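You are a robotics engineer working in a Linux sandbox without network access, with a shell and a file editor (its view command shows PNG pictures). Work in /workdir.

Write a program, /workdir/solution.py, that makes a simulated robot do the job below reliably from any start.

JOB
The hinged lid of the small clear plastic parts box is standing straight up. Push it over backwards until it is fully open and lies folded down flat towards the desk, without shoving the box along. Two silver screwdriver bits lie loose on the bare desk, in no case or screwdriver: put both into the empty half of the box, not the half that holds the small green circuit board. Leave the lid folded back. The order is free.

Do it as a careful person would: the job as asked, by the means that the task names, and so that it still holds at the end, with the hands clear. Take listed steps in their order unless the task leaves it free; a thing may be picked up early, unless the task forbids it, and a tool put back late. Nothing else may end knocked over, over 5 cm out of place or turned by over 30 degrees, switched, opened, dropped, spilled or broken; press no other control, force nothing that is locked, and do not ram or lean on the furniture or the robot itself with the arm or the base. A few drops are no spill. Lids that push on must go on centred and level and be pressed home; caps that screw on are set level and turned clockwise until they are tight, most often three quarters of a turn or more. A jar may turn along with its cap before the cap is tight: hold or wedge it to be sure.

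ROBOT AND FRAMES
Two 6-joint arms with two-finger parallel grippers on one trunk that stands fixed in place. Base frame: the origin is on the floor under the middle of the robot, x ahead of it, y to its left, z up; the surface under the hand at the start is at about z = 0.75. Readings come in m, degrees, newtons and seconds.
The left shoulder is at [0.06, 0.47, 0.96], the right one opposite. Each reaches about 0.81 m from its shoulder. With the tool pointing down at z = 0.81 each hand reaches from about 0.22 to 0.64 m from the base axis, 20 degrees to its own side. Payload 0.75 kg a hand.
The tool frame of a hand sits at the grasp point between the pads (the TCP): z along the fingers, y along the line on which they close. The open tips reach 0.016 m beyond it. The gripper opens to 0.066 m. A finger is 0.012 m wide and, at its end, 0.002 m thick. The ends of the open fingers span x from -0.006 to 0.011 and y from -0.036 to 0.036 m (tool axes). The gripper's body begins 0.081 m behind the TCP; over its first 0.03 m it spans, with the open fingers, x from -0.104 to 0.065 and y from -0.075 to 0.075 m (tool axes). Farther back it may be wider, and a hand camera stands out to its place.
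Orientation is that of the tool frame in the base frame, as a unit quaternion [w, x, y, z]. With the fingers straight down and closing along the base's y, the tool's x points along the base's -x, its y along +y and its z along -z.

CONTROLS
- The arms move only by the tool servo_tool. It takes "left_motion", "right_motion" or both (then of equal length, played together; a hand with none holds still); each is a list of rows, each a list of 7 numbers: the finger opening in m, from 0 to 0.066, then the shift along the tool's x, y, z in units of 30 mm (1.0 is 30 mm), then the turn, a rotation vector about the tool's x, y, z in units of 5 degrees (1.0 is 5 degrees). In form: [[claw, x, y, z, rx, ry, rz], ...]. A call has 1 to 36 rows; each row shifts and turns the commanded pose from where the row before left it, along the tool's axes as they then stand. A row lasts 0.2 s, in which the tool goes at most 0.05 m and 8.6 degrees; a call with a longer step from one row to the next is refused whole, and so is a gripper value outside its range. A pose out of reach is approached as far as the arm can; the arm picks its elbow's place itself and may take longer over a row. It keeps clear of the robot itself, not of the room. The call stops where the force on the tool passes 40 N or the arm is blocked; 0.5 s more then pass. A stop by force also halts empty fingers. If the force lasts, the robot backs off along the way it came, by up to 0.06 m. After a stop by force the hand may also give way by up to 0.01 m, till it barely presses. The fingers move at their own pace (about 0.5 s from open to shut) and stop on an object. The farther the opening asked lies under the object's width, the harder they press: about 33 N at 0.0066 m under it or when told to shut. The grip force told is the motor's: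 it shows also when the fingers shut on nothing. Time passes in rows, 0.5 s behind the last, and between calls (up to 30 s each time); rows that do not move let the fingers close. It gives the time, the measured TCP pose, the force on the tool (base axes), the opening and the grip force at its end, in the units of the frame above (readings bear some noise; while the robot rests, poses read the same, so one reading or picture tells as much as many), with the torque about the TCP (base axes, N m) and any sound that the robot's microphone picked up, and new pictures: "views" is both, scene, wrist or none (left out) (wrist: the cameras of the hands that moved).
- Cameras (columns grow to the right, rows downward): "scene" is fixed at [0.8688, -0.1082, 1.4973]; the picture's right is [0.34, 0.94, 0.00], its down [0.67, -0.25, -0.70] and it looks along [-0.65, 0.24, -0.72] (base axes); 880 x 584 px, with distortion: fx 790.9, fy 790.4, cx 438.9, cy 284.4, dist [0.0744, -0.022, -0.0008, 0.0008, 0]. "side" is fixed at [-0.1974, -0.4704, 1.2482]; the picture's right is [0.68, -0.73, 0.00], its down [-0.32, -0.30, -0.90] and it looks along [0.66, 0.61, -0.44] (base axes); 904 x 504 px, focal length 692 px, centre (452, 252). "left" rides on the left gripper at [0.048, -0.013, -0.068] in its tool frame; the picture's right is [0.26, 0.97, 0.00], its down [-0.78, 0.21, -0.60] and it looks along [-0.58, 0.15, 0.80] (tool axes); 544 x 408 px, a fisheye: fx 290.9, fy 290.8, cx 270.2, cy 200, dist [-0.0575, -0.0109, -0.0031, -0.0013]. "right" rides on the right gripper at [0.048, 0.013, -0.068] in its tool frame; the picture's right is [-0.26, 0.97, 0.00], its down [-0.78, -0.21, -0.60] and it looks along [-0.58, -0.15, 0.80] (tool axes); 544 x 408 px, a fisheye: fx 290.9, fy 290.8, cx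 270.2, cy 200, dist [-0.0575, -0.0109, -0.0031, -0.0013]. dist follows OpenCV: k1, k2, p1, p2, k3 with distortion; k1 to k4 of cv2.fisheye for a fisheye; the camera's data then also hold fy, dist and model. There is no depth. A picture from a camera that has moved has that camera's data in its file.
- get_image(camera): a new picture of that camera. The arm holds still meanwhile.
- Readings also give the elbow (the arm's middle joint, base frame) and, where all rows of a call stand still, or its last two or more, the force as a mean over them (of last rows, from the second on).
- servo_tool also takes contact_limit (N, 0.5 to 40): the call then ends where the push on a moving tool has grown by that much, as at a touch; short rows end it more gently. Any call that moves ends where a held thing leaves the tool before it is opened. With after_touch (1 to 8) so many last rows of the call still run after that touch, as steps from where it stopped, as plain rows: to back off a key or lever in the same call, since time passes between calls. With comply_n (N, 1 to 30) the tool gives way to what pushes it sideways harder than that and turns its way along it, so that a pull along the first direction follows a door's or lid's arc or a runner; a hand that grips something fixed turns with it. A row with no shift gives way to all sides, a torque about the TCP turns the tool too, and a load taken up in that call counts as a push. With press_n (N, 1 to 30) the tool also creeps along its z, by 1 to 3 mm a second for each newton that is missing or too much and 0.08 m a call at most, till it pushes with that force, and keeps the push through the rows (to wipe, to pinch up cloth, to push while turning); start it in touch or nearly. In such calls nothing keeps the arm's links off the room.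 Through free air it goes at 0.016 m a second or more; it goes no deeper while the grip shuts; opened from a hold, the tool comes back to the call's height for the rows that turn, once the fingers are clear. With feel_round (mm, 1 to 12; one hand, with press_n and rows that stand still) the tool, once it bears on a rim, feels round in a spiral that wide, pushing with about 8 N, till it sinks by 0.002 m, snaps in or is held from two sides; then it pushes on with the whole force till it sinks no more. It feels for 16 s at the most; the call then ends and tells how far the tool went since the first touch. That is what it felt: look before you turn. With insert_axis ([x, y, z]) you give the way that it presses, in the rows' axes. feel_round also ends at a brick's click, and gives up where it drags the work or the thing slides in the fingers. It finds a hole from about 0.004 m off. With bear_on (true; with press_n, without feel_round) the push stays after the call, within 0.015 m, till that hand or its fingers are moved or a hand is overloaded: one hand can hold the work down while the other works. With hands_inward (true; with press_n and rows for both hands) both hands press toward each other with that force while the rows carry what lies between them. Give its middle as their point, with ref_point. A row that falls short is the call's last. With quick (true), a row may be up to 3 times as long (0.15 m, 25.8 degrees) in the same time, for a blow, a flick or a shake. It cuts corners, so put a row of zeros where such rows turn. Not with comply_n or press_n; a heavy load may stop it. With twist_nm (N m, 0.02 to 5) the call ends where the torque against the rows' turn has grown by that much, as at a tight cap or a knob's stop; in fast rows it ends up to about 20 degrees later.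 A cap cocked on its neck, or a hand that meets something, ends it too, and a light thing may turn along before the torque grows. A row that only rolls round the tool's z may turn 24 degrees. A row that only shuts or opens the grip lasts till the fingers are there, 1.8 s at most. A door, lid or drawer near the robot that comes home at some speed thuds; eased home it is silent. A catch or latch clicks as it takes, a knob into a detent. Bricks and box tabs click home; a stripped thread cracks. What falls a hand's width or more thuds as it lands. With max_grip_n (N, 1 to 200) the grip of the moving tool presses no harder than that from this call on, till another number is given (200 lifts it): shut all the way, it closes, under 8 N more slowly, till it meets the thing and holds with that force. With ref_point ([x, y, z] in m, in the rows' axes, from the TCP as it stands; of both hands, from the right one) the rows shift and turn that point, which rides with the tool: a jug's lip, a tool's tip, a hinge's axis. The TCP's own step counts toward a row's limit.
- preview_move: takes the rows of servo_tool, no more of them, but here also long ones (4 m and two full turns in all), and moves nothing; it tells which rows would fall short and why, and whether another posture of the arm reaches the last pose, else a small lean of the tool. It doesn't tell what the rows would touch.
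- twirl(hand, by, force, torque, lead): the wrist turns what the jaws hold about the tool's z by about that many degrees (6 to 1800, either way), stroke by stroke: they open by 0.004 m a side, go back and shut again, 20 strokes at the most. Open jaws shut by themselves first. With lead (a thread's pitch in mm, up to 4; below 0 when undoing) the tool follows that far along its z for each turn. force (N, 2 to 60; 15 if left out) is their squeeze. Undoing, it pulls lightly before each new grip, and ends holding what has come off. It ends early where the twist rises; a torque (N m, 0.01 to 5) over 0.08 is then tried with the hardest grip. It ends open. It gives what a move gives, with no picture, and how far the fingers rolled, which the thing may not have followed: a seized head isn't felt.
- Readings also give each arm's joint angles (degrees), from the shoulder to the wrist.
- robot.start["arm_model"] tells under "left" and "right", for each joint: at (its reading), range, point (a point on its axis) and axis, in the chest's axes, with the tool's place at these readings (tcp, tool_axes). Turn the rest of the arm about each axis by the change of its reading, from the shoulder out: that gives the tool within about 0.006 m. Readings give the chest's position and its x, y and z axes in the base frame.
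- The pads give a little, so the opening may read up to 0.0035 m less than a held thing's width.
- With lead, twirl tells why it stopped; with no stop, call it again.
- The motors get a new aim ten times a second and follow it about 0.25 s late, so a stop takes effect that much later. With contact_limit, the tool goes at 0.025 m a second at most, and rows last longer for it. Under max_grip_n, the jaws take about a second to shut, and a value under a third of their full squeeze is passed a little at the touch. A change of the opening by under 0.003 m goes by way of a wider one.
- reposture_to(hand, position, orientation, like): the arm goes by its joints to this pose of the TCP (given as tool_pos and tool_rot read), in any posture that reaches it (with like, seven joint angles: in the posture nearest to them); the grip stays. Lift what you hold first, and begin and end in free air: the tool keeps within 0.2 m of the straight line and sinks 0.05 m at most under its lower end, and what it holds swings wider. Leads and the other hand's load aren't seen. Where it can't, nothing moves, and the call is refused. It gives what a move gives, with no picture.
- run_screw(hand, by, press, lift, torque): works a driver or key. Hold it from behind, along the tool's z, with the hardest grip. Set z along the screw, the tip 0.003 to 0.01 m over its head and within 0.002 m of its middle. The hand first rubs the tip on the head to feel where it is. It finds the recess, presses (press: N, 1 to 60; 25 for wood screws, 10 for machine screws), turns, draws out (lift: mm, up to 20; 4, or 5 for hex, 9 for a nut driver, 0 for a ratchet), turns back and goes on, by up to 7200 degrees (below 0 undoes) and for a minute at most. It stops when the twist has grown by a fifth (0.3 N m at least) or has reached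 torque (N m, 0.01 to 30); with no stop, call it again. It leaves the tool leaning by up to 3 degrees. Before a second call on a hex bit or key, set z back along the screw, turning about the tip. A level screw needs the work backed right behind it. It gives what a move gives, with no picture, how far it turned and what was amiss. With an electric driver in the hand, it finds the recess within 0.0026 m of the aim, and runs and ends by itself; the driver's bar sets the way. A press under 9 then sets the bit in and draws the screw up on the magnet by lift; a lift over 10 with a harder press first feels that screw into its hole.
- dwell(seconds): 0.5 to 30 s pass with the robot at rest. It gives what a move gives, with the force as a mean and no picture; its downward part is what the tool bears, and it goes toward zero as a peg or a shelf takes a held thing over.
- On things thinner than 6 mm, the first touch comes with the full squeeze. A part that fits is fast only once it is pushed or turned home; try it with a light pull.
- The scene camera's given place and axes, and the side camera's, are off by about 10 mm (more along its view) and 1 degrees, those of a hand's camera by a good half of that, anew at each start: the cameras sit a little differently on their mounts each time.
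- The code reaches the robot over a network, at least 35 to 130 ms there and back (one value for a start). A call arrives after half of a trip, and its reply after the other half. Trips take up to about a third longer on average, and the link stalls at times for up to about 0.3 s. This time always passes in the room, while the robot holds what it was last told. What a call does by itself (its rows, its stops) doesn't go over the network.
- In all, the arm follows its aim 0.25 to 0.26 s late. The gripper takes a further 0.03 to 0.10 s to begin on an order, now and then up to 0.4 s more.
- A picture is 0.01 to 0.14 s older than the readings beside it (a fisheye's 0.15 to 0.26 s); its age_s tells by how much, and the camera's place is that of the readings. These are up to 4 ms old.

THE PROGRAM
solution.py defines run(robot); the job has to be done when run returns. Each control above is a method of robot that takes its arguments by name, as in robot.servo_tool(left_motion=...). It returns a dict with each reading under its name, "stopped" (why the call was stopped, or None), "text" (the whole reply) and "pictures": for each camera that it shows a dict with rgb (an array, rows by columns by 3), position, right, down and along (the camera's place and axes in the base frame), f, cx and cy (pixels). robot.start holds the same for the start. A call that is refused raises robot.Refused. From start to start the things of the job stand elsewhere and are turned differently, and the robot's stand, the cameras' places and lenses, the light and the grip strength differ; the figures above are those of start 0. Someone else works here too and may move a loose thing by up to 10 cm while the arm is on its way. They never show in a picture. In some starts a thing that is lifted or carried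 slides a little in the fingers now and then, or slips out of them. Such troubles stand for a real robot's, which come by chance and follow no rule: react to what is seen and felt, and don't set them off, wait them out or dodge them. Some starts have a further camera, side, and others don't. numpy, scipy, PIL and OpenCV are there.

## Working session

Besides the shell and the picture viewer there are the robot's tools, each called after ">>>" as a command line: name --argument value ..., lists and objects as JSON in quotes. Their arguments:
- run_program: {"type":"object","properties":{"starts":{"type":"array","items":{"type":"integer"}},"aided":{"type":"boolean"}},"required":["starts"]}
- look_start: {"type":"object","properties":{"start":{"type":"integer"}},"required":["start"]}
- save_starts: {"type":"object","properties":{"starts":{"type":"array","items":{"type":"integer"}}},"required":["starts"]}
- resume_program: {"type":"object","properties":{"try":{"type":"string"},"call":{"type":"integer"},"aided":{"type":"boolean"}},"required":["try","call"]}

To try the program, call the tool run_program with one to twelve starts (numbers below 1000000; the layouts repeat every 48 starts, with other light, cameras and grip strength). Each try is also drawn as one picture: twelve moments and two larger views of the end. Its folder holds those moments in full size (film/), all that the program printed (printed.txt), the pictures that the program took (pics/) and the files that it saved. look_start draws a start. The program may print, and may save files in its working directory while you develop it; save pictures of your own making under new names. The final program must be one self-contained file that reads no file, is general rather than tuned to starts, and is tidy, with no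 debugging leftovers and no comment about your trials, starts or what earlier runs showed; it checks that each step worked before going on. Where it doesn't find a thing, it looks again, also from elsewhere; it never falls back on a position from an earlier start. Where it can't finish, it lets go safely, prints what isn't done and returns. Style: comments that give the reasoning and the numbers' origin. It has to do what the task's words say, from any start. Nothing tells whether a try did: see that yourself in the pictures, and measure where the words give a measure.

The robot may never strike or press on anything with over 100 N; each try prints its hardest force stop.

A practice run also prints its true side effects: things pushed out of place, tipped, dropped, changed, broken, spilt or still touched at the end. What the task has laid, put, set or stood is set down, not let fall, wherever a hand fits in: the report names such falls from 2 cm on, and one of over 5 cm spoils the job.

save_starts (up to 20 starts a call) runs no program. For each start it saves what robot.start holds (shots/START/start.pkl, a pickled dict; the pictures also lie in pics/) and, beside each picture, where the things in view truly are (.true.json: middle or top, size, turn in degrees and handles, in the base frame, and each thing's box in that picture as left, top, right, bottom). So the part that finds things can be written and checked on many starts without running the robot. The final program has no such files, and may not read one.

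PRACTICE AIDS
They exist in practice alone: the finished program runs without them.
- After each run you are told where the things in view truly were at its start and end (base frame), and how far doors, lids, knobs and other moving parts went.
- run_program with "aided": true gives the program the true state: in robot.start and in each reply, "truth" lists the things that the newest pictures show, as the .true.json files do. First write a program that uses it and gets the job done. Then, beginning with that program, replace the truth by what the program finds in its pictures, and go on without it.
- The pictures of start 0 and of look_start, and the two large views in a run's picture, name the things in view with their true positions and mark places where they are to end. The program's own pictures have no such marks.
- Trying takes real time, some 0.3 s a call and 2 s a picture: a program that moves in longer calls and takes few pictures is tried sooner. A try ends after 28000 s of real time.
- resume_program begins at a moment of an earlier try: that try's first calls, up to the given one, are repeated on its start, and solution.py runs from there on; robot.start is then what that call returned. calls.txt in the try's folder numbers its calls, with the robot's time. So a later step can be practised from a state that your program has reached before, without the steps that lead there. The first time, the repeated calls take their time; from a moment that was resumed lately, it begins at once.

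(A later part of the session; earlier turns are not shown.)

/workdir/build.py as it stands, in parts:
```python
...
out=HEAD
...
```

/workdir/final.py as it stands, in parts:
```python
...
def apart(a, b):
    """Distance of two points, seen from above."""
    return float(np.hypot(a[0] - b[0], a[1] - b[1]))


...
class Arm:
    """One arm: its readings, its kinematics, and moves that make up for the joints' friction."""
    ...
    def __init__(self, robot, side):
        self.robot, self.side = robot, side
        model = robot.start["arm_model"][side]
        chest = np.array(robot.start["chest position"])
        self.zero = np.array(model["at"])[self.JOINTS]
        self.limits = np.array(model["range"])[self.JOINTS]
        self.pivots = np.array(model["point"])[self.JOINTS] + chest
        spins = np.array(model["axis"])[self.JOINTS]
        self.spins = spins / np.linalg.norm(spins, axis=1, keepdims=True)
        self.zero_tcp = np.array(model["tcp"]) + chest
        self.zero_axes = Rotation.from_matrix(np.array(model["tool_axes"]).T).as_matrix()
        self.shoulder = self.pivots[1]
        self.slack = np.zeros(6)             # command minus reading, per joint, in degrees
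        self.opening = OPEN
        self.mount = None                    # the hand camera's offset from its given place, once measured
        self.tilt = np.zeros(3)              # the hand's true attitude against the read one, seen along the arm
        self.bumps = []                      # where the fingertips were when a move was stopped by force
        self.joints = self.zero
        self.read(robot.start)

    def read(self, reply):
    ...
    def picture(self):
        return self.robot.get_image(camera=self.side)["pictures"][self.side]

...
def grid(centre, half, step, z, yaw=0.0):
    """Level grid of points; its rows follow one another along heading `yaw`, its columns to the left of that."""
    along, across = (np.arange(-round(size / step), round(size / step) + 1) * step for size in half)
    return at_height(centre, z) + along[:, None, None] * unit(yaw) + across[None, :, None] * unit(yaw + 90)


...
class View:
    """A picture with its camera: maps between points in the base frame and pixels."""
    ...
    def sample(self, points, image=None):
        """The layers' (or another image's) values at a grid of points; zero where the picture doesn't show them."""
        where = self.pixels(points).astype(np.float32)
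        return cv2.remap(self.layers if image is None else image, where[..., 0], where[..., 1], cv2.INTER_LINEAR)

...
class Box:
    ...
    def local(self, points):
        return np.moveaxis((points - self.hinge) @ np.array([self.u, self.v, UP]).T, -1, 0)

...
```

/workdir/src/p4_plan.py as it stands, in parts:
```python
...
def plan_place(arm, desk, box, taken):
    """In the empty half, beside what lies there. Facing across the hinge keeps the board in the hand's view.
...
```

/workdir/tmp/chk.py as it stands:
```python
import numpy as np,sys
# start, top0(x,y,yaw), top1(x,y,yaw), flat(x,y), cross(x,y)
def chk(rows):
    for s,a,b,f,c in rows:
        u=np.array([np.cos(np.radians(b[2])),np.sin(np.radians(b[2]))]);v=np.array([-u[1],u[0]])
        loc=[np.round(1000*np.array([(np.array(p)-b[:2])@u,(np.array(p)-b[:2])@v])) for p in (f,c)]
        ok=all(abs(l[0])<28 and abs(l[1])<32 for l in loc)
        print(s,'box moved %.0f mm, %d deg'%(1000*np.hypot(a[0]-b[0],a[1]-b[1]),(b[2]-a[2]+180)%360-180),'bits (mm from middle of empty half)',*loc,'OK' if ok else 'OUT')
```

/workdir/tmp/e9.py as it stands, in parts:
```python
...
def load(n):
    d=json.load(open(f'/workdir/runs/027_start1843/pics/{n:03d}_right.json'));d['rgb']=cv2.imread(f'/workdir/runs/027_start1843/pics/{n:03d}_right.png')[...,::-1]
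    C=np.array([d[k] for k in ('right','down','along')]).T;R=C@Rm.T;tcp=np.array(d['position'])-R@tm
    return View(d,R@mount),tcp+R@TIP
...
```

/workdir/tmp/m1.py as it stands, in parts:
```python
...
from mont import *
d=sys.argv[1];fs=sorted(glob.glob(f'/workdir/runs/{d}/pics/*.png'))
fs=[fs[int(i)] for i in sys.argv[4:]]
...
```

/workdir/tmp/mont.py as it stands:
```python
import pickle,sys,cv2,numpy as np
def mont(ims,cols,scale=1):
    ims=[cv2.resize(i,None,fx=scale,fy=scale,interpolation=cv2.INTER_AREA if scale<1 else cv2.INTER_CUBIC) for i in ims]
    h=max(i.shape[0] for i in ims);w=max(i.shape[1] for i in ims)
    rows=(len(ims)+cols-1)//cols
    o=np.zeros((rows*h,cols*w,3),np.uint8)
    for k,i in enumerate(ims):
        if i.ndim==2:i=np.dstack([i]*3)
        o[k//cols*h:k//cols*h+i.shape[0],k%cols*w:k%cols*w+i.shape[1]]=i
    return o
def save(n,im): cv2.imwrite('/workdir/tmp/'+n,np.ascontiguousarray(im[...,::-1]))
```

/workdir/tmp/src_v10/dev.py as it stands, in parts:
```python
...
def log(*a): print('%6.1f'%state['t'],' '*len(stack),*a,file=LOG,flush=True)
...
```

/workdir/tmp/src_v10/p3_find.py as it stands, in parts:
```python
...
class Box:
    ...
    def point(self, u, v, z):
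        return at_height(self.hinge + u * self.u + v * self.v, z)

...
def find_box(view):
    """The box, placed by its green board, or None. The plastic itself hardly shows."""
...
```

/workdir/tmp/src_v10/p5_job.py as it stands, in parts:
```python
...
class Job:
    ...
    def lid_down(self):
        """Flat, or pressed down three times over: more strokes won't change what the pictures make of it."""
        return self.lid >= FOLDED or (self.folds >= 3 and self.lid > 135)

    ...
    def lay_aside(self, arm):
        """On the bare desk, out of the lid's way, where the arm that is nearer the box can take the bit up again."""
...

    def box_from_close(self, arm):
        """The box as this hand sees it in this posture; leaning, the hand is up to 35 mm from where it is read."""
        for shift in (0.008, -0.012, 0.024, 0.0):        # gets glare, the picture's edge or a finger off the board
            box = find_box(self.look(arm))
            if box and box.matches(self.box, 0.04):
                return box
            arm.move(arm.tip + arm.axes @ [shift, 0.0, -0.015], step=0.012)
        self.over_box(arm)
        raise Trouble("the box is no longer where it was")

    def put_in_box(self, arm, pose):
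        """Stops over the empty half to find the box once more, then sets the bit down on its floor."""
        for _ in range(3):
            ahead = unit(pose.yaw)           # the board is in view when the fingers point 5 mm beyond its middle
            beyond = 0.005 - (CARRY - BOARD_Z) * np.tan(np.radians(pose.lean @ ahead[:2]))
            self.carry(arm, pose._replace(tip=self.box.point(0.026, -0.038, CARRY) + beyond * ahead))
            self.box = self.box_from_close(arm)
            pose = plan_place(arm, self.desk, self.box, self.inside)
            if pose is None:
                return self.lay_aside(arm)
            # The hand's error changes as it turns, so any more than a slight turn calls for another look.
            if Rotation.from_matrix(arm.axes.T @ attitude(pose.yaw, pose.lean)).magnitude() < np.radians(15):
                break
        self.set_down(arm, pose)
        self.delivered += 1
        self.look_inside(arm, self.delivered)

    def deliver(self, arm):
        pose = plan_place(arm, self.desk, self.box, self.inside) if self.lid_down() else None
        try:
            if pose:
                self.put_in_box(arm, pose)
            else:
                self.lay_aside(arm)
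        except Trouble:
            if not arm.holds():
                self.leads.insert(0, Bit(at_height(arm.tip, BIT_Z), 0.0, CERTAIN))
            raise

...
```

```bash
cd /workdir/tmp && cat > c36.py <<'E'
from chk import chk
chk([(914696,(.413,-.079,145),(.411,-.079,145),(.397,-.075),(.424,-.084)),
(19069,(.382,-.047,-21),(.383,-.047,-21),(.368,-.053),(.404,-.037)),
(717055,(.327,.01,164),(.325,.01,164),(.33,-.012),(.312,.008)),
(78323,(.44,-.072,-100),(.439,-.07,-100),(.437,-.056),(.453,-.088)),
(289344,(.313,-.012,-179),(.315,-.012,-178),(.324,-.01),(.308,-.01)),
(313908,(.424,-.093,149),(.424,-.093,149),(.422,-.113),(.44,-.12)),
(192018,(.348,-.069,-42),(.347,-.067,-42),(.341,-.064),(.362,-.074)),
(391830,(.454,.027,57),(.453,.024,57),(.472,.044),(.455,.019)),
(731784,(.396,-.093,-172),(.392,-.095,-172),(.413,-.106),(.403,-.114)),
(546479,(.44,-.05,-126),(.437,-.053,-124),(.444,-.043),(.437,-.069)),
(810894,(.505,-.14,-61),(.504,-.14,-61),(.509,-.133),(.505,-.154)),
(562823,(.332,-.026,103),(.332,-.026,103),(.326,-.032),(.318,-.021))])
E
python c36.py
```

```text
914696 box moved 2 mm, 0 deg bits (mm from middle of empty half) [14.  5.] [-14.  -3.] OK
19069 box moved 1 mm, 0 deg bits (mm from middle of empty half) [-12. -11.] [16. 17.] OK
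717055 box moved 2 mm, 0 deg bits (mm from middle of empty half) [-11.  20.] [12.  6.] OK
78323 box moved 2 mm, 0 deg bits (mm from middle of empty half) [-13.  -4.] [15. 17.] OK
289344 box moved 2 mm, 1 deg bits (mm from middle of empty half) [-9. -2.] [ 7. -2.] OK
313908 box moved 0 mm, 0 deg bits (mm from middle of empty half) [-9. 18.] [-28.  15.] OUT
192018 box moved 2 mm, 0 deg bits (mm from middle of empty half) [-6. -2.] [16.  5.] OK
391830 box moved 3 mm, 0 deg bits (mm from middle of empty half) [27. -5.] [-3. -4.] OK
731784 box moved 4 mm, 0 deg bits (mm from middle of empty half) [-19.  14.] [-8. 20.] OK
546479 box moved 4 mm, 2 deg bits (mm from middle of empty half) [-12.   0.] [13.  9.] OK
810894 box moved 1 mm, 0 deg bits (mm from middle of empty half) [-4.  8.] [13. -6.] OK
562823 box moved 0 mm, 0 deg bits (mm from middle of empty half) [-4.  7.] [ 8. 13.] OK
```

```bash
cd /workdir/tmp && for s in 313908 391830 731784; do ls ../runs/036_start$s/pics/*.png | tail -22 | xargs -n1 basename | tr '\n' ' '; echo; done; cat > m2.py <<'E'
import sys,glob,os,json
from data import *
import p3_find as F
ims=[]
for d in sys.argv[1:]:
    fs=sorted(glob.glob(f'/workdir/runs/{d}/pics/*.png'));row=[]
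    for f in fs[::-1]:
        j=json.load(open(f[:-4]+'.json'))
        if j['position'][2]>0.935 or len(row)==4 : continue
        j['rgb']=cv2.imread(f)[...,::-1];v=View(j);b=F.find_box(v)
        if b is None or apart(b.board,v.place)>0.12: continue
        im=np.ascontiguousarray(v.sample(grid(b.point(0.01,-0.035,0.754),(0.055,0.06),0.0004,0.754,b.yaw-90),v.rgb).astype(np.uint8))
        cv2.putText(im,d[9:]+' '+os.path.basename(f)[:-4],(5,15),0,0.5,(255,255,0),1);row.append(im)
    ims+=row[::-1]+[np.zeros((10,10,3),np.uint8)]*(4-len(row))
save('a.png',mont(ims,4,1))
E
python m2.py 036_start313908 036_start391830 036_start731784
```

```text
095_right.png 097_right.png 100_right.png 102_right.png 118_right.png 120_right.png 123_right.png 126_right.png 128_right.png 130_right.png 138_right.png 146_right.png 161_right.png 166_left.png 170_left.png 172_left.png 174_left.png 181_left.png 190_left.png 201_left.png 206_right.png 208_right.png 
054_left.png 057_left.png 059_left.png 073_left.png 075_left.png 078_left.png 082_left.png 084_left.png 086_left.png 094_left.png 103_left.png 114_left.png 119_right.png 123_right.png 125_right.png 127_right.png 134_right.png 144_right.png 150_right.png 165_right.png 170_left.png 172_left.png 
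072_right.png 074_right.png 077_right.png 080_right.png 083_right.png 085_right.png 092_right.png 100_right.png 114_right.png 119_left.png 123_left.png 125_left.png 127_left.png 135_left.png 143_left.png 146_left.png 148_left.png 159_left.png 164_right.png 165_scene.png 167_right.png 169_right.png 
```

View /workdir/tmp/a.png

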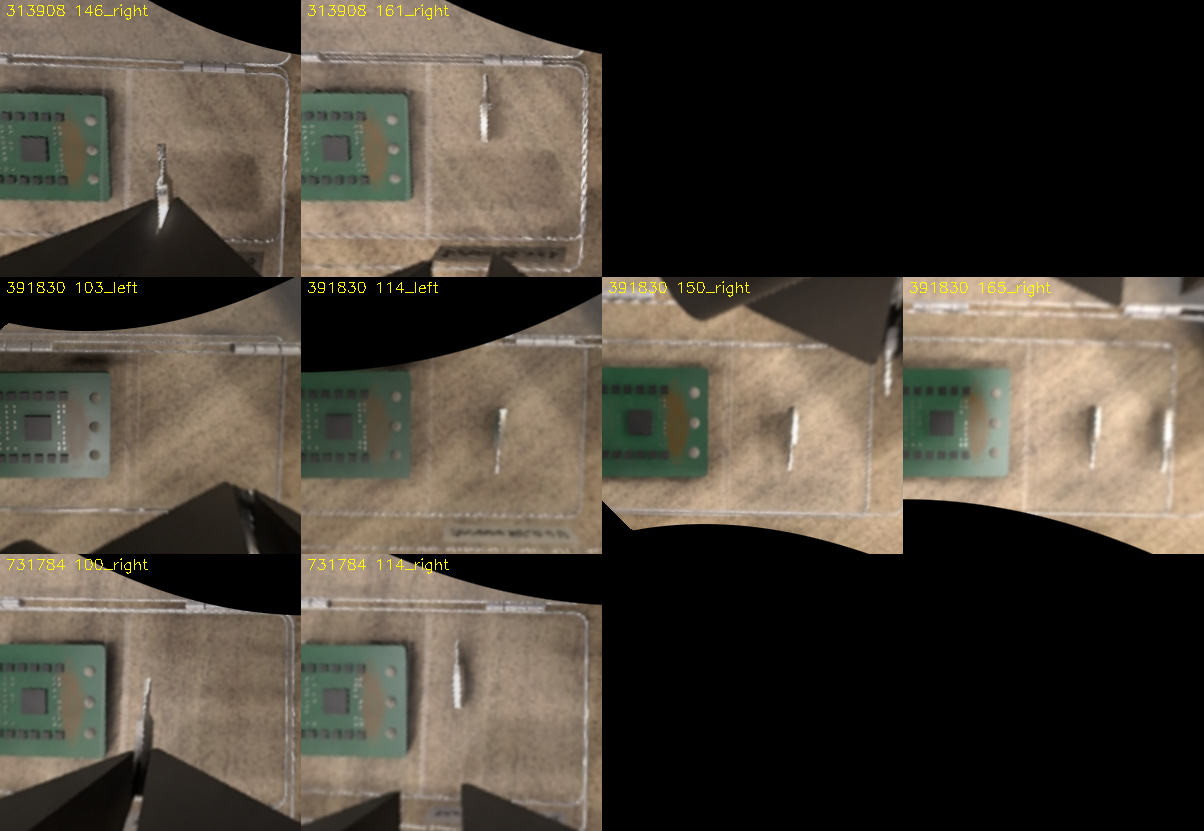

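```bash
cd /workdir/tmp && python - <<'E'
from mont import *
import os
fs=['036_start313908/pics/190_left','036_start313908/pics/201_left','036_start313908/pics/206_right','036_start391830/pics/144_right','036_start391830/pics/150_right','036_start391830/pics/165_right']
ims=[]
for f in fs:
    im=np.ascontiguousarray(cv2.imread('/workdir/runs/'+f+'.png')[...,::-1]);cv2.putText(im,f[9:15]+' '+os.path.basename(f),(5,20),0,0.6,(255,255,0),2);ims.append(im)
save('a.png',mont(ims,3,0.9))
E
sed -n 188,203p ../runs/036_start313908/calls.txt | tr '\n' ';'; echo; sed -n 142,167p ../runs/036_start391830/calls.txt | tr '\n' ';'
```

```text
142 209.9 s servo_tool;143 210.0 s get_image;144 211.7 s servo_tool;145 211.8 s get_image;146 215.9 s servo_tool;
```

View /workdir/tmp/a.png

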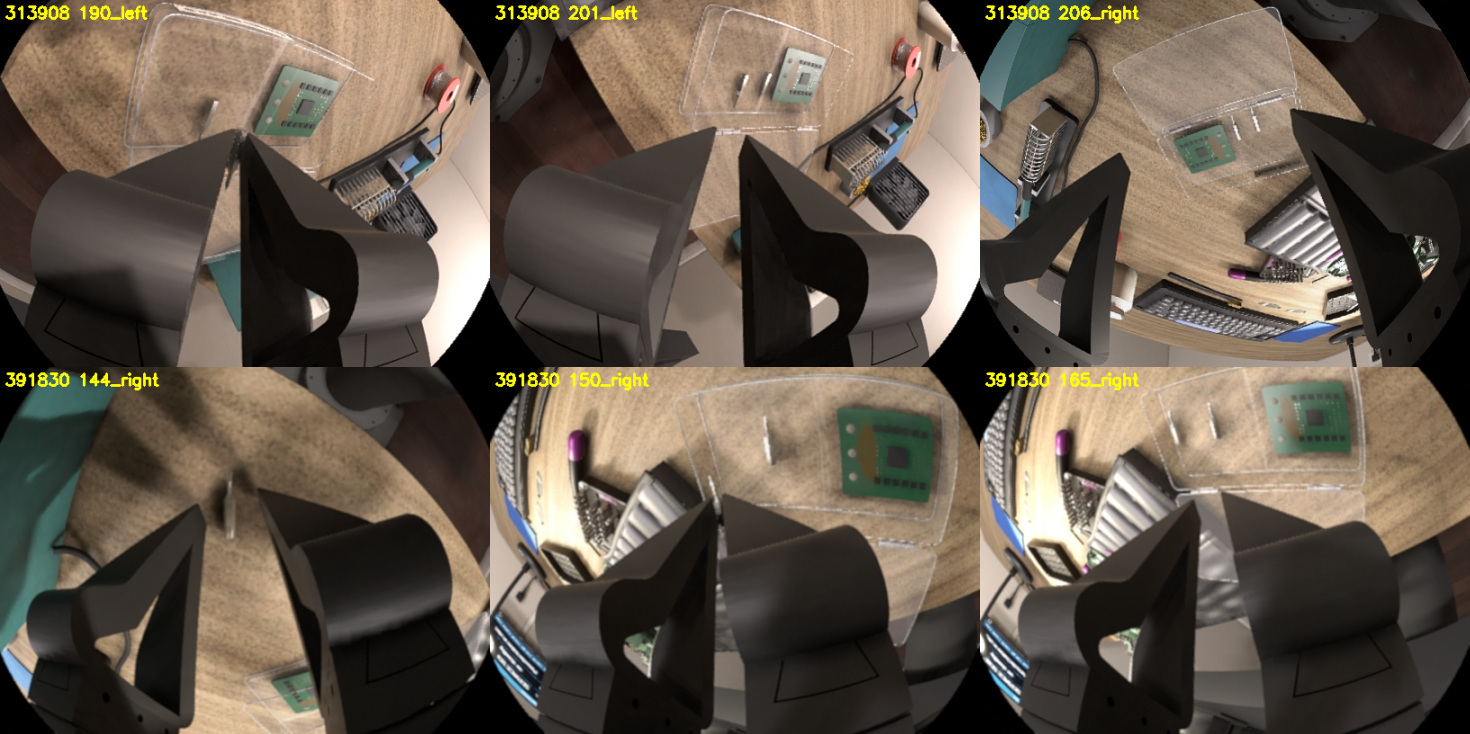

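```bash
cd /workdir && python - <<'E'
p='src/p5_job.py';s=open(p).read()
old='''    def box_from_close(self, arm):'''
new='''    def place_inside(self, arm):
        """Where this hand is to set its bit down. The first leaves the other hand its spot if that has less choice."""
        pose = plan_place(arm, self.desk, self.box, self.inside)
        if pose and not self.inside:
            other = plan_place(next(other for other in self.arms if other is not arm), self.desk, self.box, [])
            if other and other.cost > pose.cost:
                return plan_place(arm, self.desk, self.box, [self.box.local(other.tip)[0]])
        return pose

    def box_from_close(self, arm):'''
assert s.count(old)==1;s=s.replace(old,new)
old='''            pose = plan_place(arm, self.desk, self.box, self.inside)
            if pose is None:
                return self.lay_aside(arm)'''
new='''            pose = self.place_inside(arm)
            if pose is None:
                return self.lay_aside(arm)'''
assert s.count(old)==1;s=s.replace(old,new)
old='''        pose = plan_place(arm, self.desk, self.box, self.inside) if self.lid_down() else None'''
new='''        pose = self.place_inside(arm) if self.lid_down() else None'''
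assert s.count(old)==1;s=s.replace(old,new)
open(p,'w').write(s)
open('src/dev.py','a').write('''

# ---- true place of the bits round each release
_grip=Arm.grip
def grip(self,opening):
    if 'set_down' in stack and opening==0.007: log('REL before');self.picture()
    _grip(self,opening)
    if 'set_down' in stack: log('REL',opening);self.picture()
Arm.grip=grip
''')
E
python build.py dev; cat > tmp/e23.py <<'E'
import re,glob,sys,numpy as np
def vec(s): return np.array([float(x) for x in re.findall(r'-?\d+\.?\d*',s)])
for d in sorted(glob.glob(f'/workdir/runs/{sys.argv[1]}*/dev.txt')):
    L=open(d).read().splitlines();box=None;plan=None;last=None;out=[]
    for i,l in enumerate(L):
        m=re.search(r'< box_from_close Box\(\[(.*?)\] (-?\d+)',l)
        if m: box=(vec(m[1]),float(m[2]))
        m=re.search(r'> set_down\s+(\w+) Pose\(\[(.*?)\] yaw(-?\d+) lean\[(.*?)\] c([\d.]+)',l)
        if m and 'place_inside' in L[i-1]:
            a=np.radians(box[1]);u=np.array([np.cos(a),np.sin(a)]);v=np.array([-u[1],u[0]])
            p=vec(m[2])[:2]-box[0][:2];k=int(last[1][2]>last[0][2]);ln=vec(m[4])
            plan='%s aim %2.0f,%3.0f lean u%3.0f v%3.0f c%4.1f:'%(m[1][0],p@u*1000,p@v*1000,ln@u,ln@v,float(m[5]));oth=[]
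        if plan and '! set_down' in l: plan+=' SLIP'
        m=re.search(r'pic \d+ lid [\d.]+ \[(.*?)\] (-?[\d.]+) f \[(.*?)\] c \[(.*?)\]',l)
        if m:
            a=np.radians(float(m[2]));u=np.array([np.cos(a),np.sin(a)]);v=np.array([-u[1],u[0]]);h=vec(m[1])[:2]
            last=[((vec(m[j])[:2]-h)@u*1000,(vec(m[j])[:2]-h)@v*1000,vec(m[j])[2]*1000-754) for j in (3,4)]
            if plan:
                plan+=' (%2.0f,%3.0f,%2.0f)'%last[k];o=last[1-k]
                if 0<o[0]<63 and -75<o[1]<0: oth.append('%.0f'%o[0])
                if 'REL' not in L[i-1]: out.append(plan+(' other '+'>'.join(oth) if oth else ''));plan=None
    for o in out: print(d.split('/')[-2][9:].ljust(7),o)
E
```

```text
(no output)
```

>>> run_program --starts '[313908,391830,33220,731784,926699,580764]' --aided true

```text
start 313908: the program ran to its end; ended at 266 s after 208 calls; force stops 0; side effects: none; picture: runs/037_start313908/film.png
truly, at the start (base frame, m): clear parts box lid middle [0.428, -0.144, 0.811], turned to 94.8 degrees (shut 0.0, open 170.0); 1.8 mm flat bit middle [0.399, -0.227, 0.752], turned -60.0 degrees; clear parts box top [0.424, -0.093, 0.752], turned 149.0 degrees; 1.8 mm cross bit middle [0.606, 0.204, 0.752], turned 174.0 degrees; rear right second propeller blade middle [0.363, 0.164, 0.8], turned to -0.0 degrees (shut 0.0, open 360.0); tool roll pocket flap middle [0.427, 0.041, 0.758], turned to -0.0 degrees (shut 150.0, open 0.0); pry tool middle [0.461, 0.112, 0.771], turned -90.0 degrees; rear right first propeller blade middle [0.389, 0.198, 0.8], turned to 0.0 degrees (shut 0.0, open 360.0); rear right motor middle [0.362, 0.197, 0.794], turned to 0.0 degrees (shut 0.0, open 360.0); battery door middle [0.391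, 0.157, 0.76], turned to -0.0 degrees (shut 75.0, open 0.0); front right second propeller blade middle [0.496, 0.182, 0.821], turned to -0.0 degrees (shut 0.0, open 360.0); small bit case middle [0.508, 0.07, 0.757], turned -61.0 degrees; rear right drone arm middle [0.373, 0.219, 0.785], turned to 0.0 degrees (shut 0.0, open 100.0); drone top cover middle [0.461, 0.163, 0.766], turned 97.0 degrees; clear parts box middle [0.449, -0.108, 0.761], turned 149.0 degrees; front right motor middle [0.488, 0.212, 0.815], turned to 0.0 degrees (shut 0.0, open 360.0)
truly, at the end (base frame, m): clear parts box lid middle [0.411, -0.173, 0.78], turned to 170.0 degrees (shut 0.0, open 170.0); 1.8 mm flat bit middle [0.405, -0.099, 0.754], turned -30.0 degrees; clear parts box top [0.425, -0.093, 0.752], turned 149.0 degrees; 1.8 mm cross bit middle [0.422, -0.107, 0.754], turned -31.0 degrees; chipped propeller blade middle [0.333, 0.348, 0.8], turned to -0.0 degrees (shut 0.0, open 360.0); rear left first propeller blade middle [0.353, 0.352, 0.799], turned to 0.0 degrees (shut 0.0, open 360.0); rear left motor middle [0.342, 0.377, 0.793], turned to 0.0 degrees (shut 0.0, open 360.0); rear left drone arm middle [0.357, 0.359, 0.784], turned to 0.0 degrees (shut 0.0, open 100.0); front left second propeller blade middle [0.459, 0.359, 0.821], turned to 0.0 degrees (shut 0.0, open 360.0); front left first propeller blade middle [0.46, 0.369, 0.819], turned to 0.0 degrees (shut 0.0, open 360.0); soldering station middle [0.435, -0.35, 0.796], turned 90.0 degrees; 4.8 mm nut driver bit middle [0.352, 0.325, 0.767], turned -89.0 degrees; 5 mm nut driver bit middle [0.351, 0.316, 0.767], turned -89.0 degrees; front left motor middle [0.471, 0.388, 0.814], turned to -0.0 degrees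 (shut 0.0, open 360.0); 6 mm nut driver bit middle [0.35, 0.307, 0.767], turned -89.0 degrees; 5.5 mm nut driver bit middle [0.351, 0.298, 0.767], turned -89.0 degrees
truly, parts that move: clear parts box lid turns from 0 (shut) to 170 (open) degrees: 94.8 at the start, 94.8 to 170 on the way, 170 at the end; rear right second propeller blade turns from 0 (shut) to 360 (open) degrees: -0 at the start, -0 to -0 on the way, -0 at the end; tool roll pocket flap turns from 150 (shut) to 0 (open) degrees: -0 at the start, -0 to -0 on the way, -0 at the end; rear right first propeller blade turns from 0 (shut) to 360 (open) degrees: 0 at the start, 0 to 0 on the way, 0 at the end; rear right motor turns from 0 (shut) to 360 (open) degrees: 0 at the start, 0 to 0 on the way, 0 at the end; battery door turns from 75 (shut) to 0 (open) degrees: -0 at the start, -0 to -0 on the way, -0 at the end; front right second propeller blade turns from 0 (shut) to 360 (open) degrees: -0 at the start, -0 to -0 on the way, -0 at the end; rear right drone arm turns from 0 (shut) to 100 (open) degrees: 0 at the start, 0 to 0 on the way, 0 at the end
Done: the lid lies flat and both bits are in the box.

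start 391830: the program ran to its end; ended at 215 s after 149 calls; force stops 0; side effects: none; picture: runs/037_start391830/film.png
truly, at the start (base frame, m): clear parts box lid middle [0.403, 0.024, 0.811], turned to 94.8 degrees (shut 0.0, open 170.0); 1.8 mm flat bit middle [0.349, -0.127, 0.752], turned -60.0 degrees; clear parts box top [0.454, 0.027, 0.752], turned 57.0 degrees; 1.8 mm cross bit middle [0.556, 0.304, 0.752], turned 174.0 degrees; soldering station middle [0.385, -0.25, 0.796], turned 90.0 degrees; spare motor board middle [0.42, -0.024, 0.755], turned 147.0 degrees; temperature dial middle [0.453, -0.23, 0.775], turned to -0.0 degrees (shut -60.0, open 60.0); front right second propeller blade middle [0.446, 0.282, 0.821], turned to -0.0 degrees (shut 0.0, open 360.0); rear right second propeller blade middle [0.313, 0.264, 0.8], turned to -0.0 degrees (shut 0.0, open 360.0); rear right first propeller blade middle [0.339, 0.298, 0.8], turned to 0.0 degrees (shut 0.0, open 360.0); clear parts box middle [0.438, 0.002, 0.761], turned 57.0 degrees; soldering station power button middle [0.445, -0.281, 0.783], slid to -0.0 (shut 0.0, open 0.002); front right motor middle [0.438, 0.312, 0.815], turned to 0.0 degrees (shut 0.0, open 360.0); rear right motor middle [0.312, 0.297, 0.794], turned to 0.0 degrees (shut 0.0, open 360.0); front right first propeller blade middle [0.463, 0.32, 0.821], turned to -0.0 degrees (shut 0.0, open 360.0); front right drone arm middle [0.432, 0.326, 0.801], turned to 0.0 degrees (shut 0.0, open 100.0)
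truly, at the end (base frame, m): clear parts box lid middle [0.375, 0.042, 0.78], turned to 170.0 degrees (shut 0.0, open 170.0); 1.8 mm flat bit middle [0.468, 0.031, 0.754], turned 54.0 degrees; clear parts box top [0.455, 0.025, 0.752], turned 57.0 degrees; 1.8 mm cross bit middle [0.474, 0.033, 0.754], turned 56.0 degrees; soldering station plug middle [0.422, -0.46, 0.835], turned 180.0 degrees; screw of the rear right first propeller blade middle [0.312, 0.298, 0.801], turned -90.0 degrees; rear right first propeller blade middle [0.339, 0.298, 0.8], turned to 0.0 degrees (shut 0.0, open 360.0); screw of the rear right second propeller blade middle [0.316, 0.29, 0.801], turned -90.0 degrees; screw of the front right first propeller blade middle [0.438, 0.315, 0.822], turned -90.0 degrees; rear right motor middle [0.312, 0.297, 0.794], turned to 0.0 degrees (shut 0.0, open 360.0); drone power button middle [0.374, 0.37, 0.786], slid to -0.0 (shut 0.0, open 0.001); front right motor middle [0.438, 0.312, 0.815], turned to 0.0 degrees (shut 0.0, open 360.0); rear right drone arm middle [0.323, 0.319, 0.785], turned to 0.0 degrees (shut 0.0, open 100.0); front left second propeller blade middle [0.409, 0.459, 0.821], turned to 0.0 degrees (shut 0.0, open 360.0); camera drone middle [0.387, 0.394, 0.789], turned -87.0 degrees; rear right second propeller blade middle [0.313, 0.264, 0.8], turned to -0.0 degrees (shut 0.0, open 360.0)
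truly, parts that move: clear parts box lid turns from 0 (shut) to 170 (open) degrees: 94.8 at the start, 94.8 to 170 on the way, 170 at the end; temperature dial turns from -60 (shut) to 60 (open) degrees: -0 at the start, -0 to -0 on the way, -0 at the end; front right second propeller blade turns from 0 (shut) to 360 (open) degrees: -0 at the start, -0 to -0 on the way, -0 at the end; rear right second propeller blade turns from 0 (shut) to 360 (open) degrees: -0 at the start, -0 to -0 on the way, -0 at the end; rear right first propeller blade turns from 0 (shut) to 360 (open) degrees: 0 at the start, 0 to 0 on the way, 0 at the end; soldering station power button slides from 0 (shut) to 2 (open) mm: -0 at the start, -0 to -0 on the way, -0 at the end; front right motor turns from 0 (shut) to 360 (open) degrees: 0 at the start, 0 to 0 on the way, 0 at the end; rear right motor turns from 0 (shut) to 360 (open) degrees: 0 at the start, 0 to 0 on the way, 0 at the end
Done: the lid lies flat and both bits are in the box.

start 33220: the program ran to its end; ended at 260 s after 197 calls; force stops 0; side effects: none; picture: runs/037_start33220/film.png
truly, at the start (base frame, m): clear parts box lid middle [0.265, -0.135, 0.811], turned to 95.1 degrees (shut 0.0, open 170.0); 1.8 mm flat bit middle [0.299, -0.227, 0.752], turned -60.0 degrees; clear parts box top [0.27, -0.084, 0.752], turned 139.0 degrees; 1.8 mm cross bit middle [0.506, 0.204, 0.752], turned 174.0 degrees; soldering station power button middle [0.394, -0.381, 0.783], slid to -0.0 (shut 0.0, open 0.002); soldering station middle [0.335, -0.35, 0.796], turned 90.0 degrees; temperature dial middle [0.403, -0.33, 0.775], turned to -0.0 degrees (shut -60.0, open 60.0); fume fan plug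 middle [0.468, -0.56, 0.835], turned 180.0 degrees; rear right second propeller blade middle [0.263, 0.164, 0.8], turned to -0.0 degrees (shut 0.0, open 360.0); soldering station plug middle [0.372, -0.56, 0.835], turned 180.0 degrees; tool roll pocket flap middle [0.327, 0.041, 0.758], turned to -0.0 degrees (shut 150.0, open 0.0); brass wool pot middle [0.512, -0.39, 0.767], turned -90.0 degrees; soldering iron middle [0.528, -0.273, 0.787], turned -90.0 degrees; front right second propeller blade middle [0.396, 0.182, 0.821], turned to -0.0 degrees (shut 0.0, open 360.0); pry tool middle [0.361, 0.112, 0.771], turned -90.0 degrees; rear right first propeller blade middle [0.289, 0.198, 0.8], turned to 0.0 degrees (shut 0.0, open 360.0)
truly, at the end (base frame, m): clear parts box lid middle [0.243, -0.16, 0.78], turned to 170.0 degrees (shut 0.0, open 170.0); 1.8 mm flat bit middle [0.248, -0.089, 0.754], turned -39.0 degrees; clear parts box top [0.271, -0.083, 0.752], turned 139.0 degrees; 1.8 mm cross bit middle [0.269, -0.098, 0.754], turned -39.0 degrees; front left second propeller blade middle [0.359, 0.359, 0.821], turned to 0.0 degrees (shut 0.0, open 360.0); front left first propeller blade middle [0.36, 0.369, 0.819], turned to 0.0 degrees (shut 0.0, open 360.0); front left motor middle [0.371, 0.388, 0.814], turned to -0.0 degrees (shut 0.0, open 360.0); front left drone arm middle [0.367, 0.374, 0.8], turned to 0.0 degrees (shut 0.0, open 100.0); soldering station middle [0.335, -0.35, 0.796], turned 90.0 degrees; rear left first propeller blade middle [0.253, 0.352, 0.799], turned to 0.0 degrees (shut 0.0, open 360.0); chipped propeller blade middle [0.233, 0.348, 0.8], turned to -0.0 degrees (shut 0.0, open 360.0); camera drone middle [0.337, 0.294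, 0.789], turned -87.0 degrees; rear left motor middle [0.242, 0.377, 0.793], turned to 0.0 degrees (shut 0.0, open 360.0); soldering station power button middle [0.394, -0.381, 0.783], slid to -0.0 (shut 0.0, open 0.002); drone camera middle [0.401, 0.304, 0.791], turned to 0.0 degrees (shut 0.0, open -85.0); rear left drone arm middle [0.257, 0.359, 0.784], turned to 0.0 degrees (shut 0.0, open 100.0)
truly, parts that move: clear parts box lid turns from 0 (shut) to 170 (open) degrees: 95.1 at the start, 95.1 to 170 on the way, 170 at the end; soldering station power button slides from 0 (shut) to 2 (open) mm: -0 at the start, -0 to -0 on the way, -0 at the end; temperature dial turns from -60 (shut) to 60 (open) degrees: -0 at the start, -0 to -0 on the way, -0 at the end; rear right second propeller blade turns from 0 (shut) to 360 (open) degrees: -0 at the start, -0 to -0 on the way, -0 at the end; tool roll pocket flap turns from 150 (shut) to 0 (open) degrees: -0 at the start, -0 to -0 on the way, -0 at the end; front right second propeller blade turns from 0 (shut) to 360 (open) degrees: -0 at the start, -0 to -0 on the way, -0 at the end; rear right first propeller blade turns from 0 (shut) to 360 (open) degrees: 0 at the start, 0 to 0 on the way, 0 at the end; chipped propeller blade turns from 0 (shut) to 360 (open) degrees: -0 at the start, -0 to -0 on the way, -0 at the end
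Done: the lid lies flat and both bits are in the box.

start 731784: the program ran to its end; ended at 226 s after 169 calls; force stops 0; side effects: none; picture: runs/037_start731784/film.png
truly, at the start (base frame, m): clear parts box lid middle [0.431, -0.13, 0.811], turned to 94.8 degrees (shut 0.0, open 170.0); 1.8 mm flat bit middle [0.349, -0.227, 0.752], turned -60.0 degrees; clear parts box top [0.396, -0.093, 0.752], turned -172.0 degrees; 1.8 mm cross bit middle [0.556, 0.204, 0.752], turned 174.0 degrees; rear right second propeller blade middle [0.313, 0.164, 0.8], turned to -0.0 degrees (shut 0.0, open 360.0); front right second propeller blade middle [0.446, 0.182, 0.821], turned to -0.0 degrees (shut 0.0, open 360.0); tool roll pocket flap middle [0.377, 0.041, 0.758], turned to -0.0 degrees (shut 150.0, open 0.0); pry tool middle [0.411, 0.112, 0.771], turned -90.0 degrees; rear right first propeller blade middle [0.339, 0.198, 0.8], turned to 0.0 degrees (shut 0.0, open 360.0); rear right motor middle [0.312, 0.197, 0.794], turned to 0.0 degrees (shut 0.0, open 360.0); front right motor middle [0.438, 0.212, 0.815], turned to 0.0 degrees (shut 0.0, open 360.0); battery door middle [0.341, 0.157, 0.76], turned to -0.0 degrees (shut 75.0, open 0.0); small bit case middle [0.458, 0.07, 0.757], turned -61.0 degrees; drone top cover middle [0.411, 0.163, 0.766], turned 97.0 degrees; front right first propeller blade middle [0.463, 0.22, 0.821], turned to -0.0 degrees (shut 0.0, open 360.0); rear right drone arm middle [0.323, 0.219, 0.785], turned to 0.0 degrees (shut 0.0, open 100.0)
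truly, at the end (base frame, m): clear parts box lid middle [0.433, -0.162, 0.78], turned to 170.0 degrees (shut 0.0, open 170.0); 1.8 mm flat bit middle [0.391, -0.099, 0.754], turned 8.0 degrees; clear parts box top [0.395, -0.09, 0.752], turned -174.0 degrees; 1.8 mm cross bit middle [0.415, -0.108, 0.754], turned 6.0 degrees; front left second propeller blade middle [0.409, 0.359, 0.821], turned to 0.0 degrees (shut 0.0, open 360.0); front left first propeller blade middle [0.41, 0.369, 0.819], turned to 0.0 degrees (shut 0.0, open 360.0); rear left first propeller blade middle [0.303, 0.352, 0.799], turned to 0.0 degrees (shut 0.0, open 360.0); chipped propeller blade middle [0.283, 0.348, 0.8], turned to -0.0 degrees (shut 0.0, open 360.0); front left motor middle [0.421, 0.388, 0.814], turned to -0.0 degrees (shut 0.0, open 360.0); rear left motor middle [0.292, 0.377, 0.793], turned to 0.0 degrees (shut 0.0, open 360.0); soldering station middle [0.385, -0.35, 0.796], turned 90.0 degrees; rear left drone arm middle [0.307, 0.359, 0.784], turned to 0.0 degrees (shut 0.0, open 100.0); front left drone arm middle [0.417, 0.374, 0.8], turned to 0.0 degrees (shut 0.0, open 100.0); camera drone middle [0.387, 0.294, 0.789], turned -87.0 degrees; 4.8 mm nut driver bit middle [0.302, 0.325, 0.767], turned -89.0 degrees; 5 mm nut driver bit middle [0.301, 0.316, 0.767], turned -89.0 degrees
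truly, parts that move: clear parts box lid turns from 0 (shut) to 170 (open) degrees: 94.8 at the start, 94.8 to 170 on the way, 170 at the end; rear right second propeller blade turns from 0 (shut) to 360 (open) degrees: -0 at the start, -0 to -0 on the way, -0 at the end; front right second propeller blade turns from 0 (shut) to 360 (open) degrees: -0 at the start, -0 to -0 on the way, -0 at the end; tool roll pocket flap turns from 150 (shut) to 0 (open) degrees: -0 at the start, -0 to -0 on the way, -0 at the end; rear right first propeller blade turns from 0 (shut) to 360 (open) degrees: 0 at the start, 0 to 0 on the way, 0 at the end; rear right motor turns from 0 (shut) to 360 (open) degrees: 0 at the start, 0 to 0 on the way, 0 at the end; front right motor turns from 0 (shut) to 360 (open) degrees: 0 at the start, 0 to 0 on the way, 0 at the end; battery door turns from 75 (shut) to 0 (open) degrees: -0 at the start, -0 to -0 on the way, -0 at the end
Done: the lid lies flat and both bits are in the box.

start 926699: the program ran to its end; ended at 362 s after 274 calls; force stops 0; side effects: none; picture: runs/037_start926699/film.png
truly, at the start (base frame, m): clear parts box lid middle [0.401, -0.084, 0.811], turned to 94.8 degrees (shut 0.0, open 170.0); 1.8 mm flat bit middle [0.399, -0.177, 0.752], turned -60.0 degrees; clear parts box top [0.431, -0.043, 0.752], turned 108.0 degrees; 1.8 mm cross bit middle [0.606, 0.254, 0.752], turned 174.0 degrees; rear right second propeller blade middle [0.363, 0.214, 0.8], turned to -0.0 degrees (shut 0.0, open 360.0); tool roll pocket flap middle [0.427, 0.091, 0.758], turned to -0.0 degrees (shut 150.0, open 0.0); rear right first propeller blade middle [0.389, 0.248, 0.8], turned to 0.0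 degrees (shut 0.0, open 360.0); rear right motor middle [0.362, 0.247, 0.794], turned to 0.0 degrees (shut 0.0, open 360.0); pry tool middle [0.461, 0.162, 0.771], turned -90.0 degrees; battery door middle [0.391, 0.207, 0.76], turned to -0.0 degrees (shut 75.0, open 0.0); front right second propeller blade middle [0.496, 0.232, 0.821], turned to -0.0 degrees (shut 0.0, open 360.0); rear right drone arm middle [0.373, 0.269, 0.785], turned to 0.0 degrees (shut 0.0, open 100.0); drone top cover middle [0.461, 0.213, 0.766], turned 97.0 degrees; front right motor middle [0.488, 0.262, 0.815], turned to 0.0 degrees (shut 0.0, open 360.0); small bit case middle [0.508, 0.12, 0.757], turned -61.0 degrees; steel case opener middle [0.41, 0.251, 0.754], turned -90.0 degrees
truly, at the end (base frame, m): clear parts box lid middle [0.367, -0.093, 0.78], turned to 170.0 degrees (shut 0.0, open 170.0); 1.8 mm flat bit middle [0.414, -0.036, 0.754], turned 109.0 degrees; clear parts box top [0.43, -0.041, 0.752], turned 108.0 degrees; 1.8 mm cross bit middle [0.441, -0.054, 0.754], turned -53.0 degrees; chipped propeller blade middle [0.333, 0.398, 0.8], turned to -0.0 degrees (shut 0.0, open 360.0); rear left first propeller blade middle [0.353, 0.402, 0.799], turned to 0.0 degrees (shut 0.0, open 360.0); rear left motor middle [0.342, 0.427, 0.793], turned to 0.0 degrees (shut 0.0, open 360.0); rear left drone arm middle [0.357, 0.409, 0.784], turned to 0.0 degrees (shut 0.0, open 100.0); front left second propeller blade middle [0.459, 0.409, 0.821], turned to 0.0 degrees (shut 0.0, open 360.0); 6 mm nut driver bit middle [0.35, 0.357, 0.767], turned -89.0 degrees; 5.5 mm nut driver bit middle [0.351, 0.348, 0.767], turned -89.0 degrees; front left first propeller blade middle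 [0.46, 0.419, 0.819], turned to 0.0 degrees (shut 0.0, open 360.0); 5 mm nut driver bit middle [0.351, 0.366, 0.767], turned -89.0 degrees; 4.8 mm nut driver bit middle [0.352, 0.375, 0.767], turned -89.0 degrees; 4.5 mm nut driver bit middle [0.35, 0.34, 0.767], turned -89.0 degrees; 3.5 mm nut driver bit middle [0.35, 0.331, 0.767], turned -89.0 degrees
truly, parts that move: clear parts box lid turns from 0 (shut) to 170 (open) degrees: 94.8 at the start, 57.7 to 170 on the way, 170 at the end; rear right second propeller blade turns from 0 (shut) to 360 (open) degrees: -0 at the start, -0 to -0 on the way, -0 at the end; tool roll pocket flap turns from 150 (shut) to 0 (open) degrees: -0 at the start, -0 to -0 on the way, -0 at the end; rear right first propeller blade turns from 0 (shut) to 360 (open) degrees: 0 at the start, 0 to 0 on the way, 0 at the end; rear right motor turns from 0 (shut) to 360 (open) degrees: 0 at the start, 0 to 0 on the way, 0 at the end; battery door turns from 75 (shut) to 0 (open) degrees: -0 at the start, -0 to -0 on the way, -0 at the end; front right second propeller blade turns from 0 (shut) to 360 (open) degrees: -0 at the start, -0 to -0 on the way, -0 at the end; rear right drone arm turns from 0 (shut) to 100 (open) degrees: 0 at the start, 0 to 0 on the way, 0 at the end
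Done: the lid lies flat and both bits are in the box.

start 580764: the program ran to its end; ended at 205 s after 148 calls; force stops 0; side effects: none; picture: runs/037_start580764/film.png
truly, at the start (base frame, m): clear parts box lid middle [0.426, 0.015, 0.811], turned to 94.8 degrees (shut 0.0, open 170.0); 1.8 mm flat bit middle [0.349, -0.127, 0.752], turned -60.0 degrees; clear parts box top [0.401, -0.029, 0.752], turned -65.0 degrees; 1.8 mm cross bit middle [0.556, 0.304, 0.752], turned 174.0 degrees; rear right second propeller blade middle [0.313, 0.264, 0.8], turned to -0.0 degrees (shut 0.0, open 360.0); rear right first propeller blade middle [0.339, 0.298, 0.8], turned to 0.0 degrees (shut 0.0, open 360.0); front right second propeller blade middle [0.446, 0.282, 0.821], turned to -0.0 degrees (shut 0.0, open 360.0); rear right motor middle [0.312, 0.297, 0.794], turned to 0.0 degrees (shut 0.0, open 360.0); tool roll pocket flap middle [0.377, 0.141, 0.758], turned to -0.0 degrees (shut 150.0, open 0.0); pry tool middle [0.411, 0.212, 0.771], turned -90.0 degrees; clear parts box middle [0.389, -0.002, 0.761], turned -65.0 degrees; front right motor middle [0.438, 0.312, 0.815], turned to 0.0 degrees (shut 0.0, open 360.0); soldering station middle [0.385, -0.25, 0.796], turned 90.0 degrees; battery door middle [0.341, 0.257, 0.76], turned to -0.0 degrees (shut 75.0, open 0.0); rear right drone arm middle [0.323, 0.319, 0.785], turned to 0.0 degrees (shut 0.0, open 100.0); spare motor board middle [0.377, 0.026, 0.755], turned 25.0 degrees
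truly, at the end (base frame, m): clear parts box lid middle [0.458, 0.03, 0.78], turned to 170.0 degrees (shut 0.0, open 170.0); 1.8 mm flat bit middle [0.398, -0.022, 0.754], turned -63.0 degrees; clear parts box top [0.402, -0.03, 0.752], turned -64.0 degrees; 1.8 mm cross bit middle [0.41, -0.044, 0.754], turned 116.0 degrees; rear right first propeller blade middle [0.339, 0.298, 0.8], turned to 0.0 degrees (shut 0.0, open 360.0); soldering station plug middle [0.422, -0.46, 0.835], turned -180.0 degrees; rear right motor middle [0.312, 0.297, 0.794], turned to 0.0 degrees (shut 0.0, open 360.0); rear right drone arm middle [0.323, 0.319, 0.785], turned to 0.0 degrees (shut 0.0, open 100.0); front right motor middle [0.438, 0.312, 0.815], turned to 0.0 degrees (shut 0.0, open 360.0); rear right second propeller blade middle [0.313, 0.264, 0.8], turned to -0.0 degrees (shut 0.0, open 360.0); front left second propeller blade middle [0.409, 0.46, 0.821], turned to 0.0 degrees (shut 0.0, open 360.0); camera drone middle [0.387, 0.395, 0.789], turned -87.0 degrees; rear left first propeller blade middle [0.302, 0.452, 0.799], turned to 0.0 degrees (shut 0.0, open 360.0); front right drone arm middle [0.432, 0.326, 0.801], turned to 0.0 degrees (shut 0.0, open 100.0); front right first propeller blade middle [0.463, 0.32, 0.821], turned to -0.0 degrees (shut 0.0, open 360.0); front right second propeller blade middle [0.446, 0.282, 0.821], turned to -0.0 degrees (shut 0.0, open 360.0)
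truly, parts that move: clear parts box lid turns from 0 (shut) to 170 (open) degrees: 94.8 at the start, 94.8 to 170 on the way, 170 at the end; rear right second propeller blade turns from 0 (shut) to 360 (open) degrees: -0 at the start, -0 to -0 on the way, -0 at the end; rear right first propeller blade turns from 0 (shut) to 360 (open) degrees: 0 at the start, 0 to 0 on the way, 0 at the end; front right second propeller blade turns from 0 (shut) to 360 (open) degrees: -0 at the start, -0 to -0 on the way, -0 at the end; rear right motor turns from 0 (shut) to 360 (open) degrees: 0 at the start, 0 to 0 on the way, 0 at the end; tool roll pocket flap turns from 150 (shut) to 0 (open) degrees: -0 at the start, -0 to -0 on the way, -0 at the end; front right motor turns from 0 (shut) to 360 (open) degrees: 0 at the start, 0 to 0 on the way, 0 at the end; battery door turns from 75 (shut) to 0 (open) degrees: -0 at the start, -0 to -0 on the way, -0 at the end
Done: the lid lies flat and both bits are in the box.
```

```bash
cd /workdir && cp tmp/solution_v10.py solution.py && python tmp/e23.py 037; grep -E "place_inside|<inside|from_close Box|> set_down" runs/037_start391830/dev.txt | cut -c1-130
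```

```text
313908  r aim 40,-32 lean u  8 v -4 c 1.9: (43,-22, 0) (44,-23, 0) (44,-23, 0) (44,-23, 0)
313908  l aim 23,-32 lean u-32 v  4 c32.0: (26,-24, 1) (26,-24, 0) (25,-24, 0) (25,-25, 0) other 44>45>44>44
33220   r aim 40,-32 lean u  8 v -8 c 2.3: (43,-18, 0) (44,-19, 0) (44,-19, 0) (44,-19, 0)
33220   l aim 20,-32 lean u-16 v -8 c 3.1: (24,-24, 2) (21,-26, 0) (21,-26, 0) (21,-26, 0) other 44>43>43>43
391830  l aim 40,-44 lean u 20 v-13 c14.2: (40,-48, 5) (41,-48, 0) (41,-48, 0) (41,-48, 0)
391830  r aim 40,-44 lean u 20 v  0 c22.9: (41,-47, 3) (42,-47, 0) (42,-47, 0) (42,-47, 0) other 45>47>47>47
580764  l aim 40,-44 lean u 12 v  4 c 2.3: (45,-36, 2) (46,-37, 0) (46,-37, 0) (46,-37, 0)
580764  r aim 23,-38 lean u -8 v  0 c 1.2: (21,-39, 0) (21,-38, 0) (21,-38, 0) (21,-38, 0) other 46>46>46>46
731784  r aim 40,-38 lean u  8 v -4 c 1.9: (36,-29, 0) (35,-30, 0) (35,-30, 0) (35,-30, 0)
731784  l aim 20,-32 lean u-20 v 24 c45.5: (14,-16, 7) (12,-17, 0) (12,-17, 0) (12,-17, 0) other 36>35>35>35
926699  r aim 40,-32 lean u 12 v -0 c 2.1: (39,-25, 2) (40,-25, 0) (40,-25, 0) (40,-25, 0)
926699  l aim 20,-32 lean u-15 v-12 c40.8: (18,-44, 3) (15,-45, 0) (15,-45, 0) (15,-45, 0) other 41>40>40>40
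 121.2   > place_inside  left
 121.2   < place_inside Pose([0.4618 0.0378 0.7560] yaw-34 lean[21. 10.] c13.5)
 127.6    < box_from_close Box([0.4063 0.0307] 58)
 127.6    > place_inside  left
 127.6    < place_inside Pose([0.4649 0.0409 0.7560] yaw-32 lean[21. 10.] c14.2)
 127.6    > set_down  left Pose([0.4649 0.0409 0.7560] yaw-32 lean[21. 10.] c14.2)
 145.9    <inside [0.042]
 175.0   > place_inside  right
 175.0   < place_inside Pose([0.4649 0.0409 0.7560] yaw148 lean[10. 22.] c26.3)
 179.9    < box_from_close Box([0.4049 0.0198] 56)
 179.9    > place_inside  right
 179.9    < place_inside Pose([0.4637 0.0287 0.7560] yaw146 lean[11. 17.] c22.9)
 179.9    > set_down  right Pose([0.4637 0.0287 0.7560] yaw146 lean[11. 17.] c22.9)
 196.8    <inside [0.047, 0.042]
```

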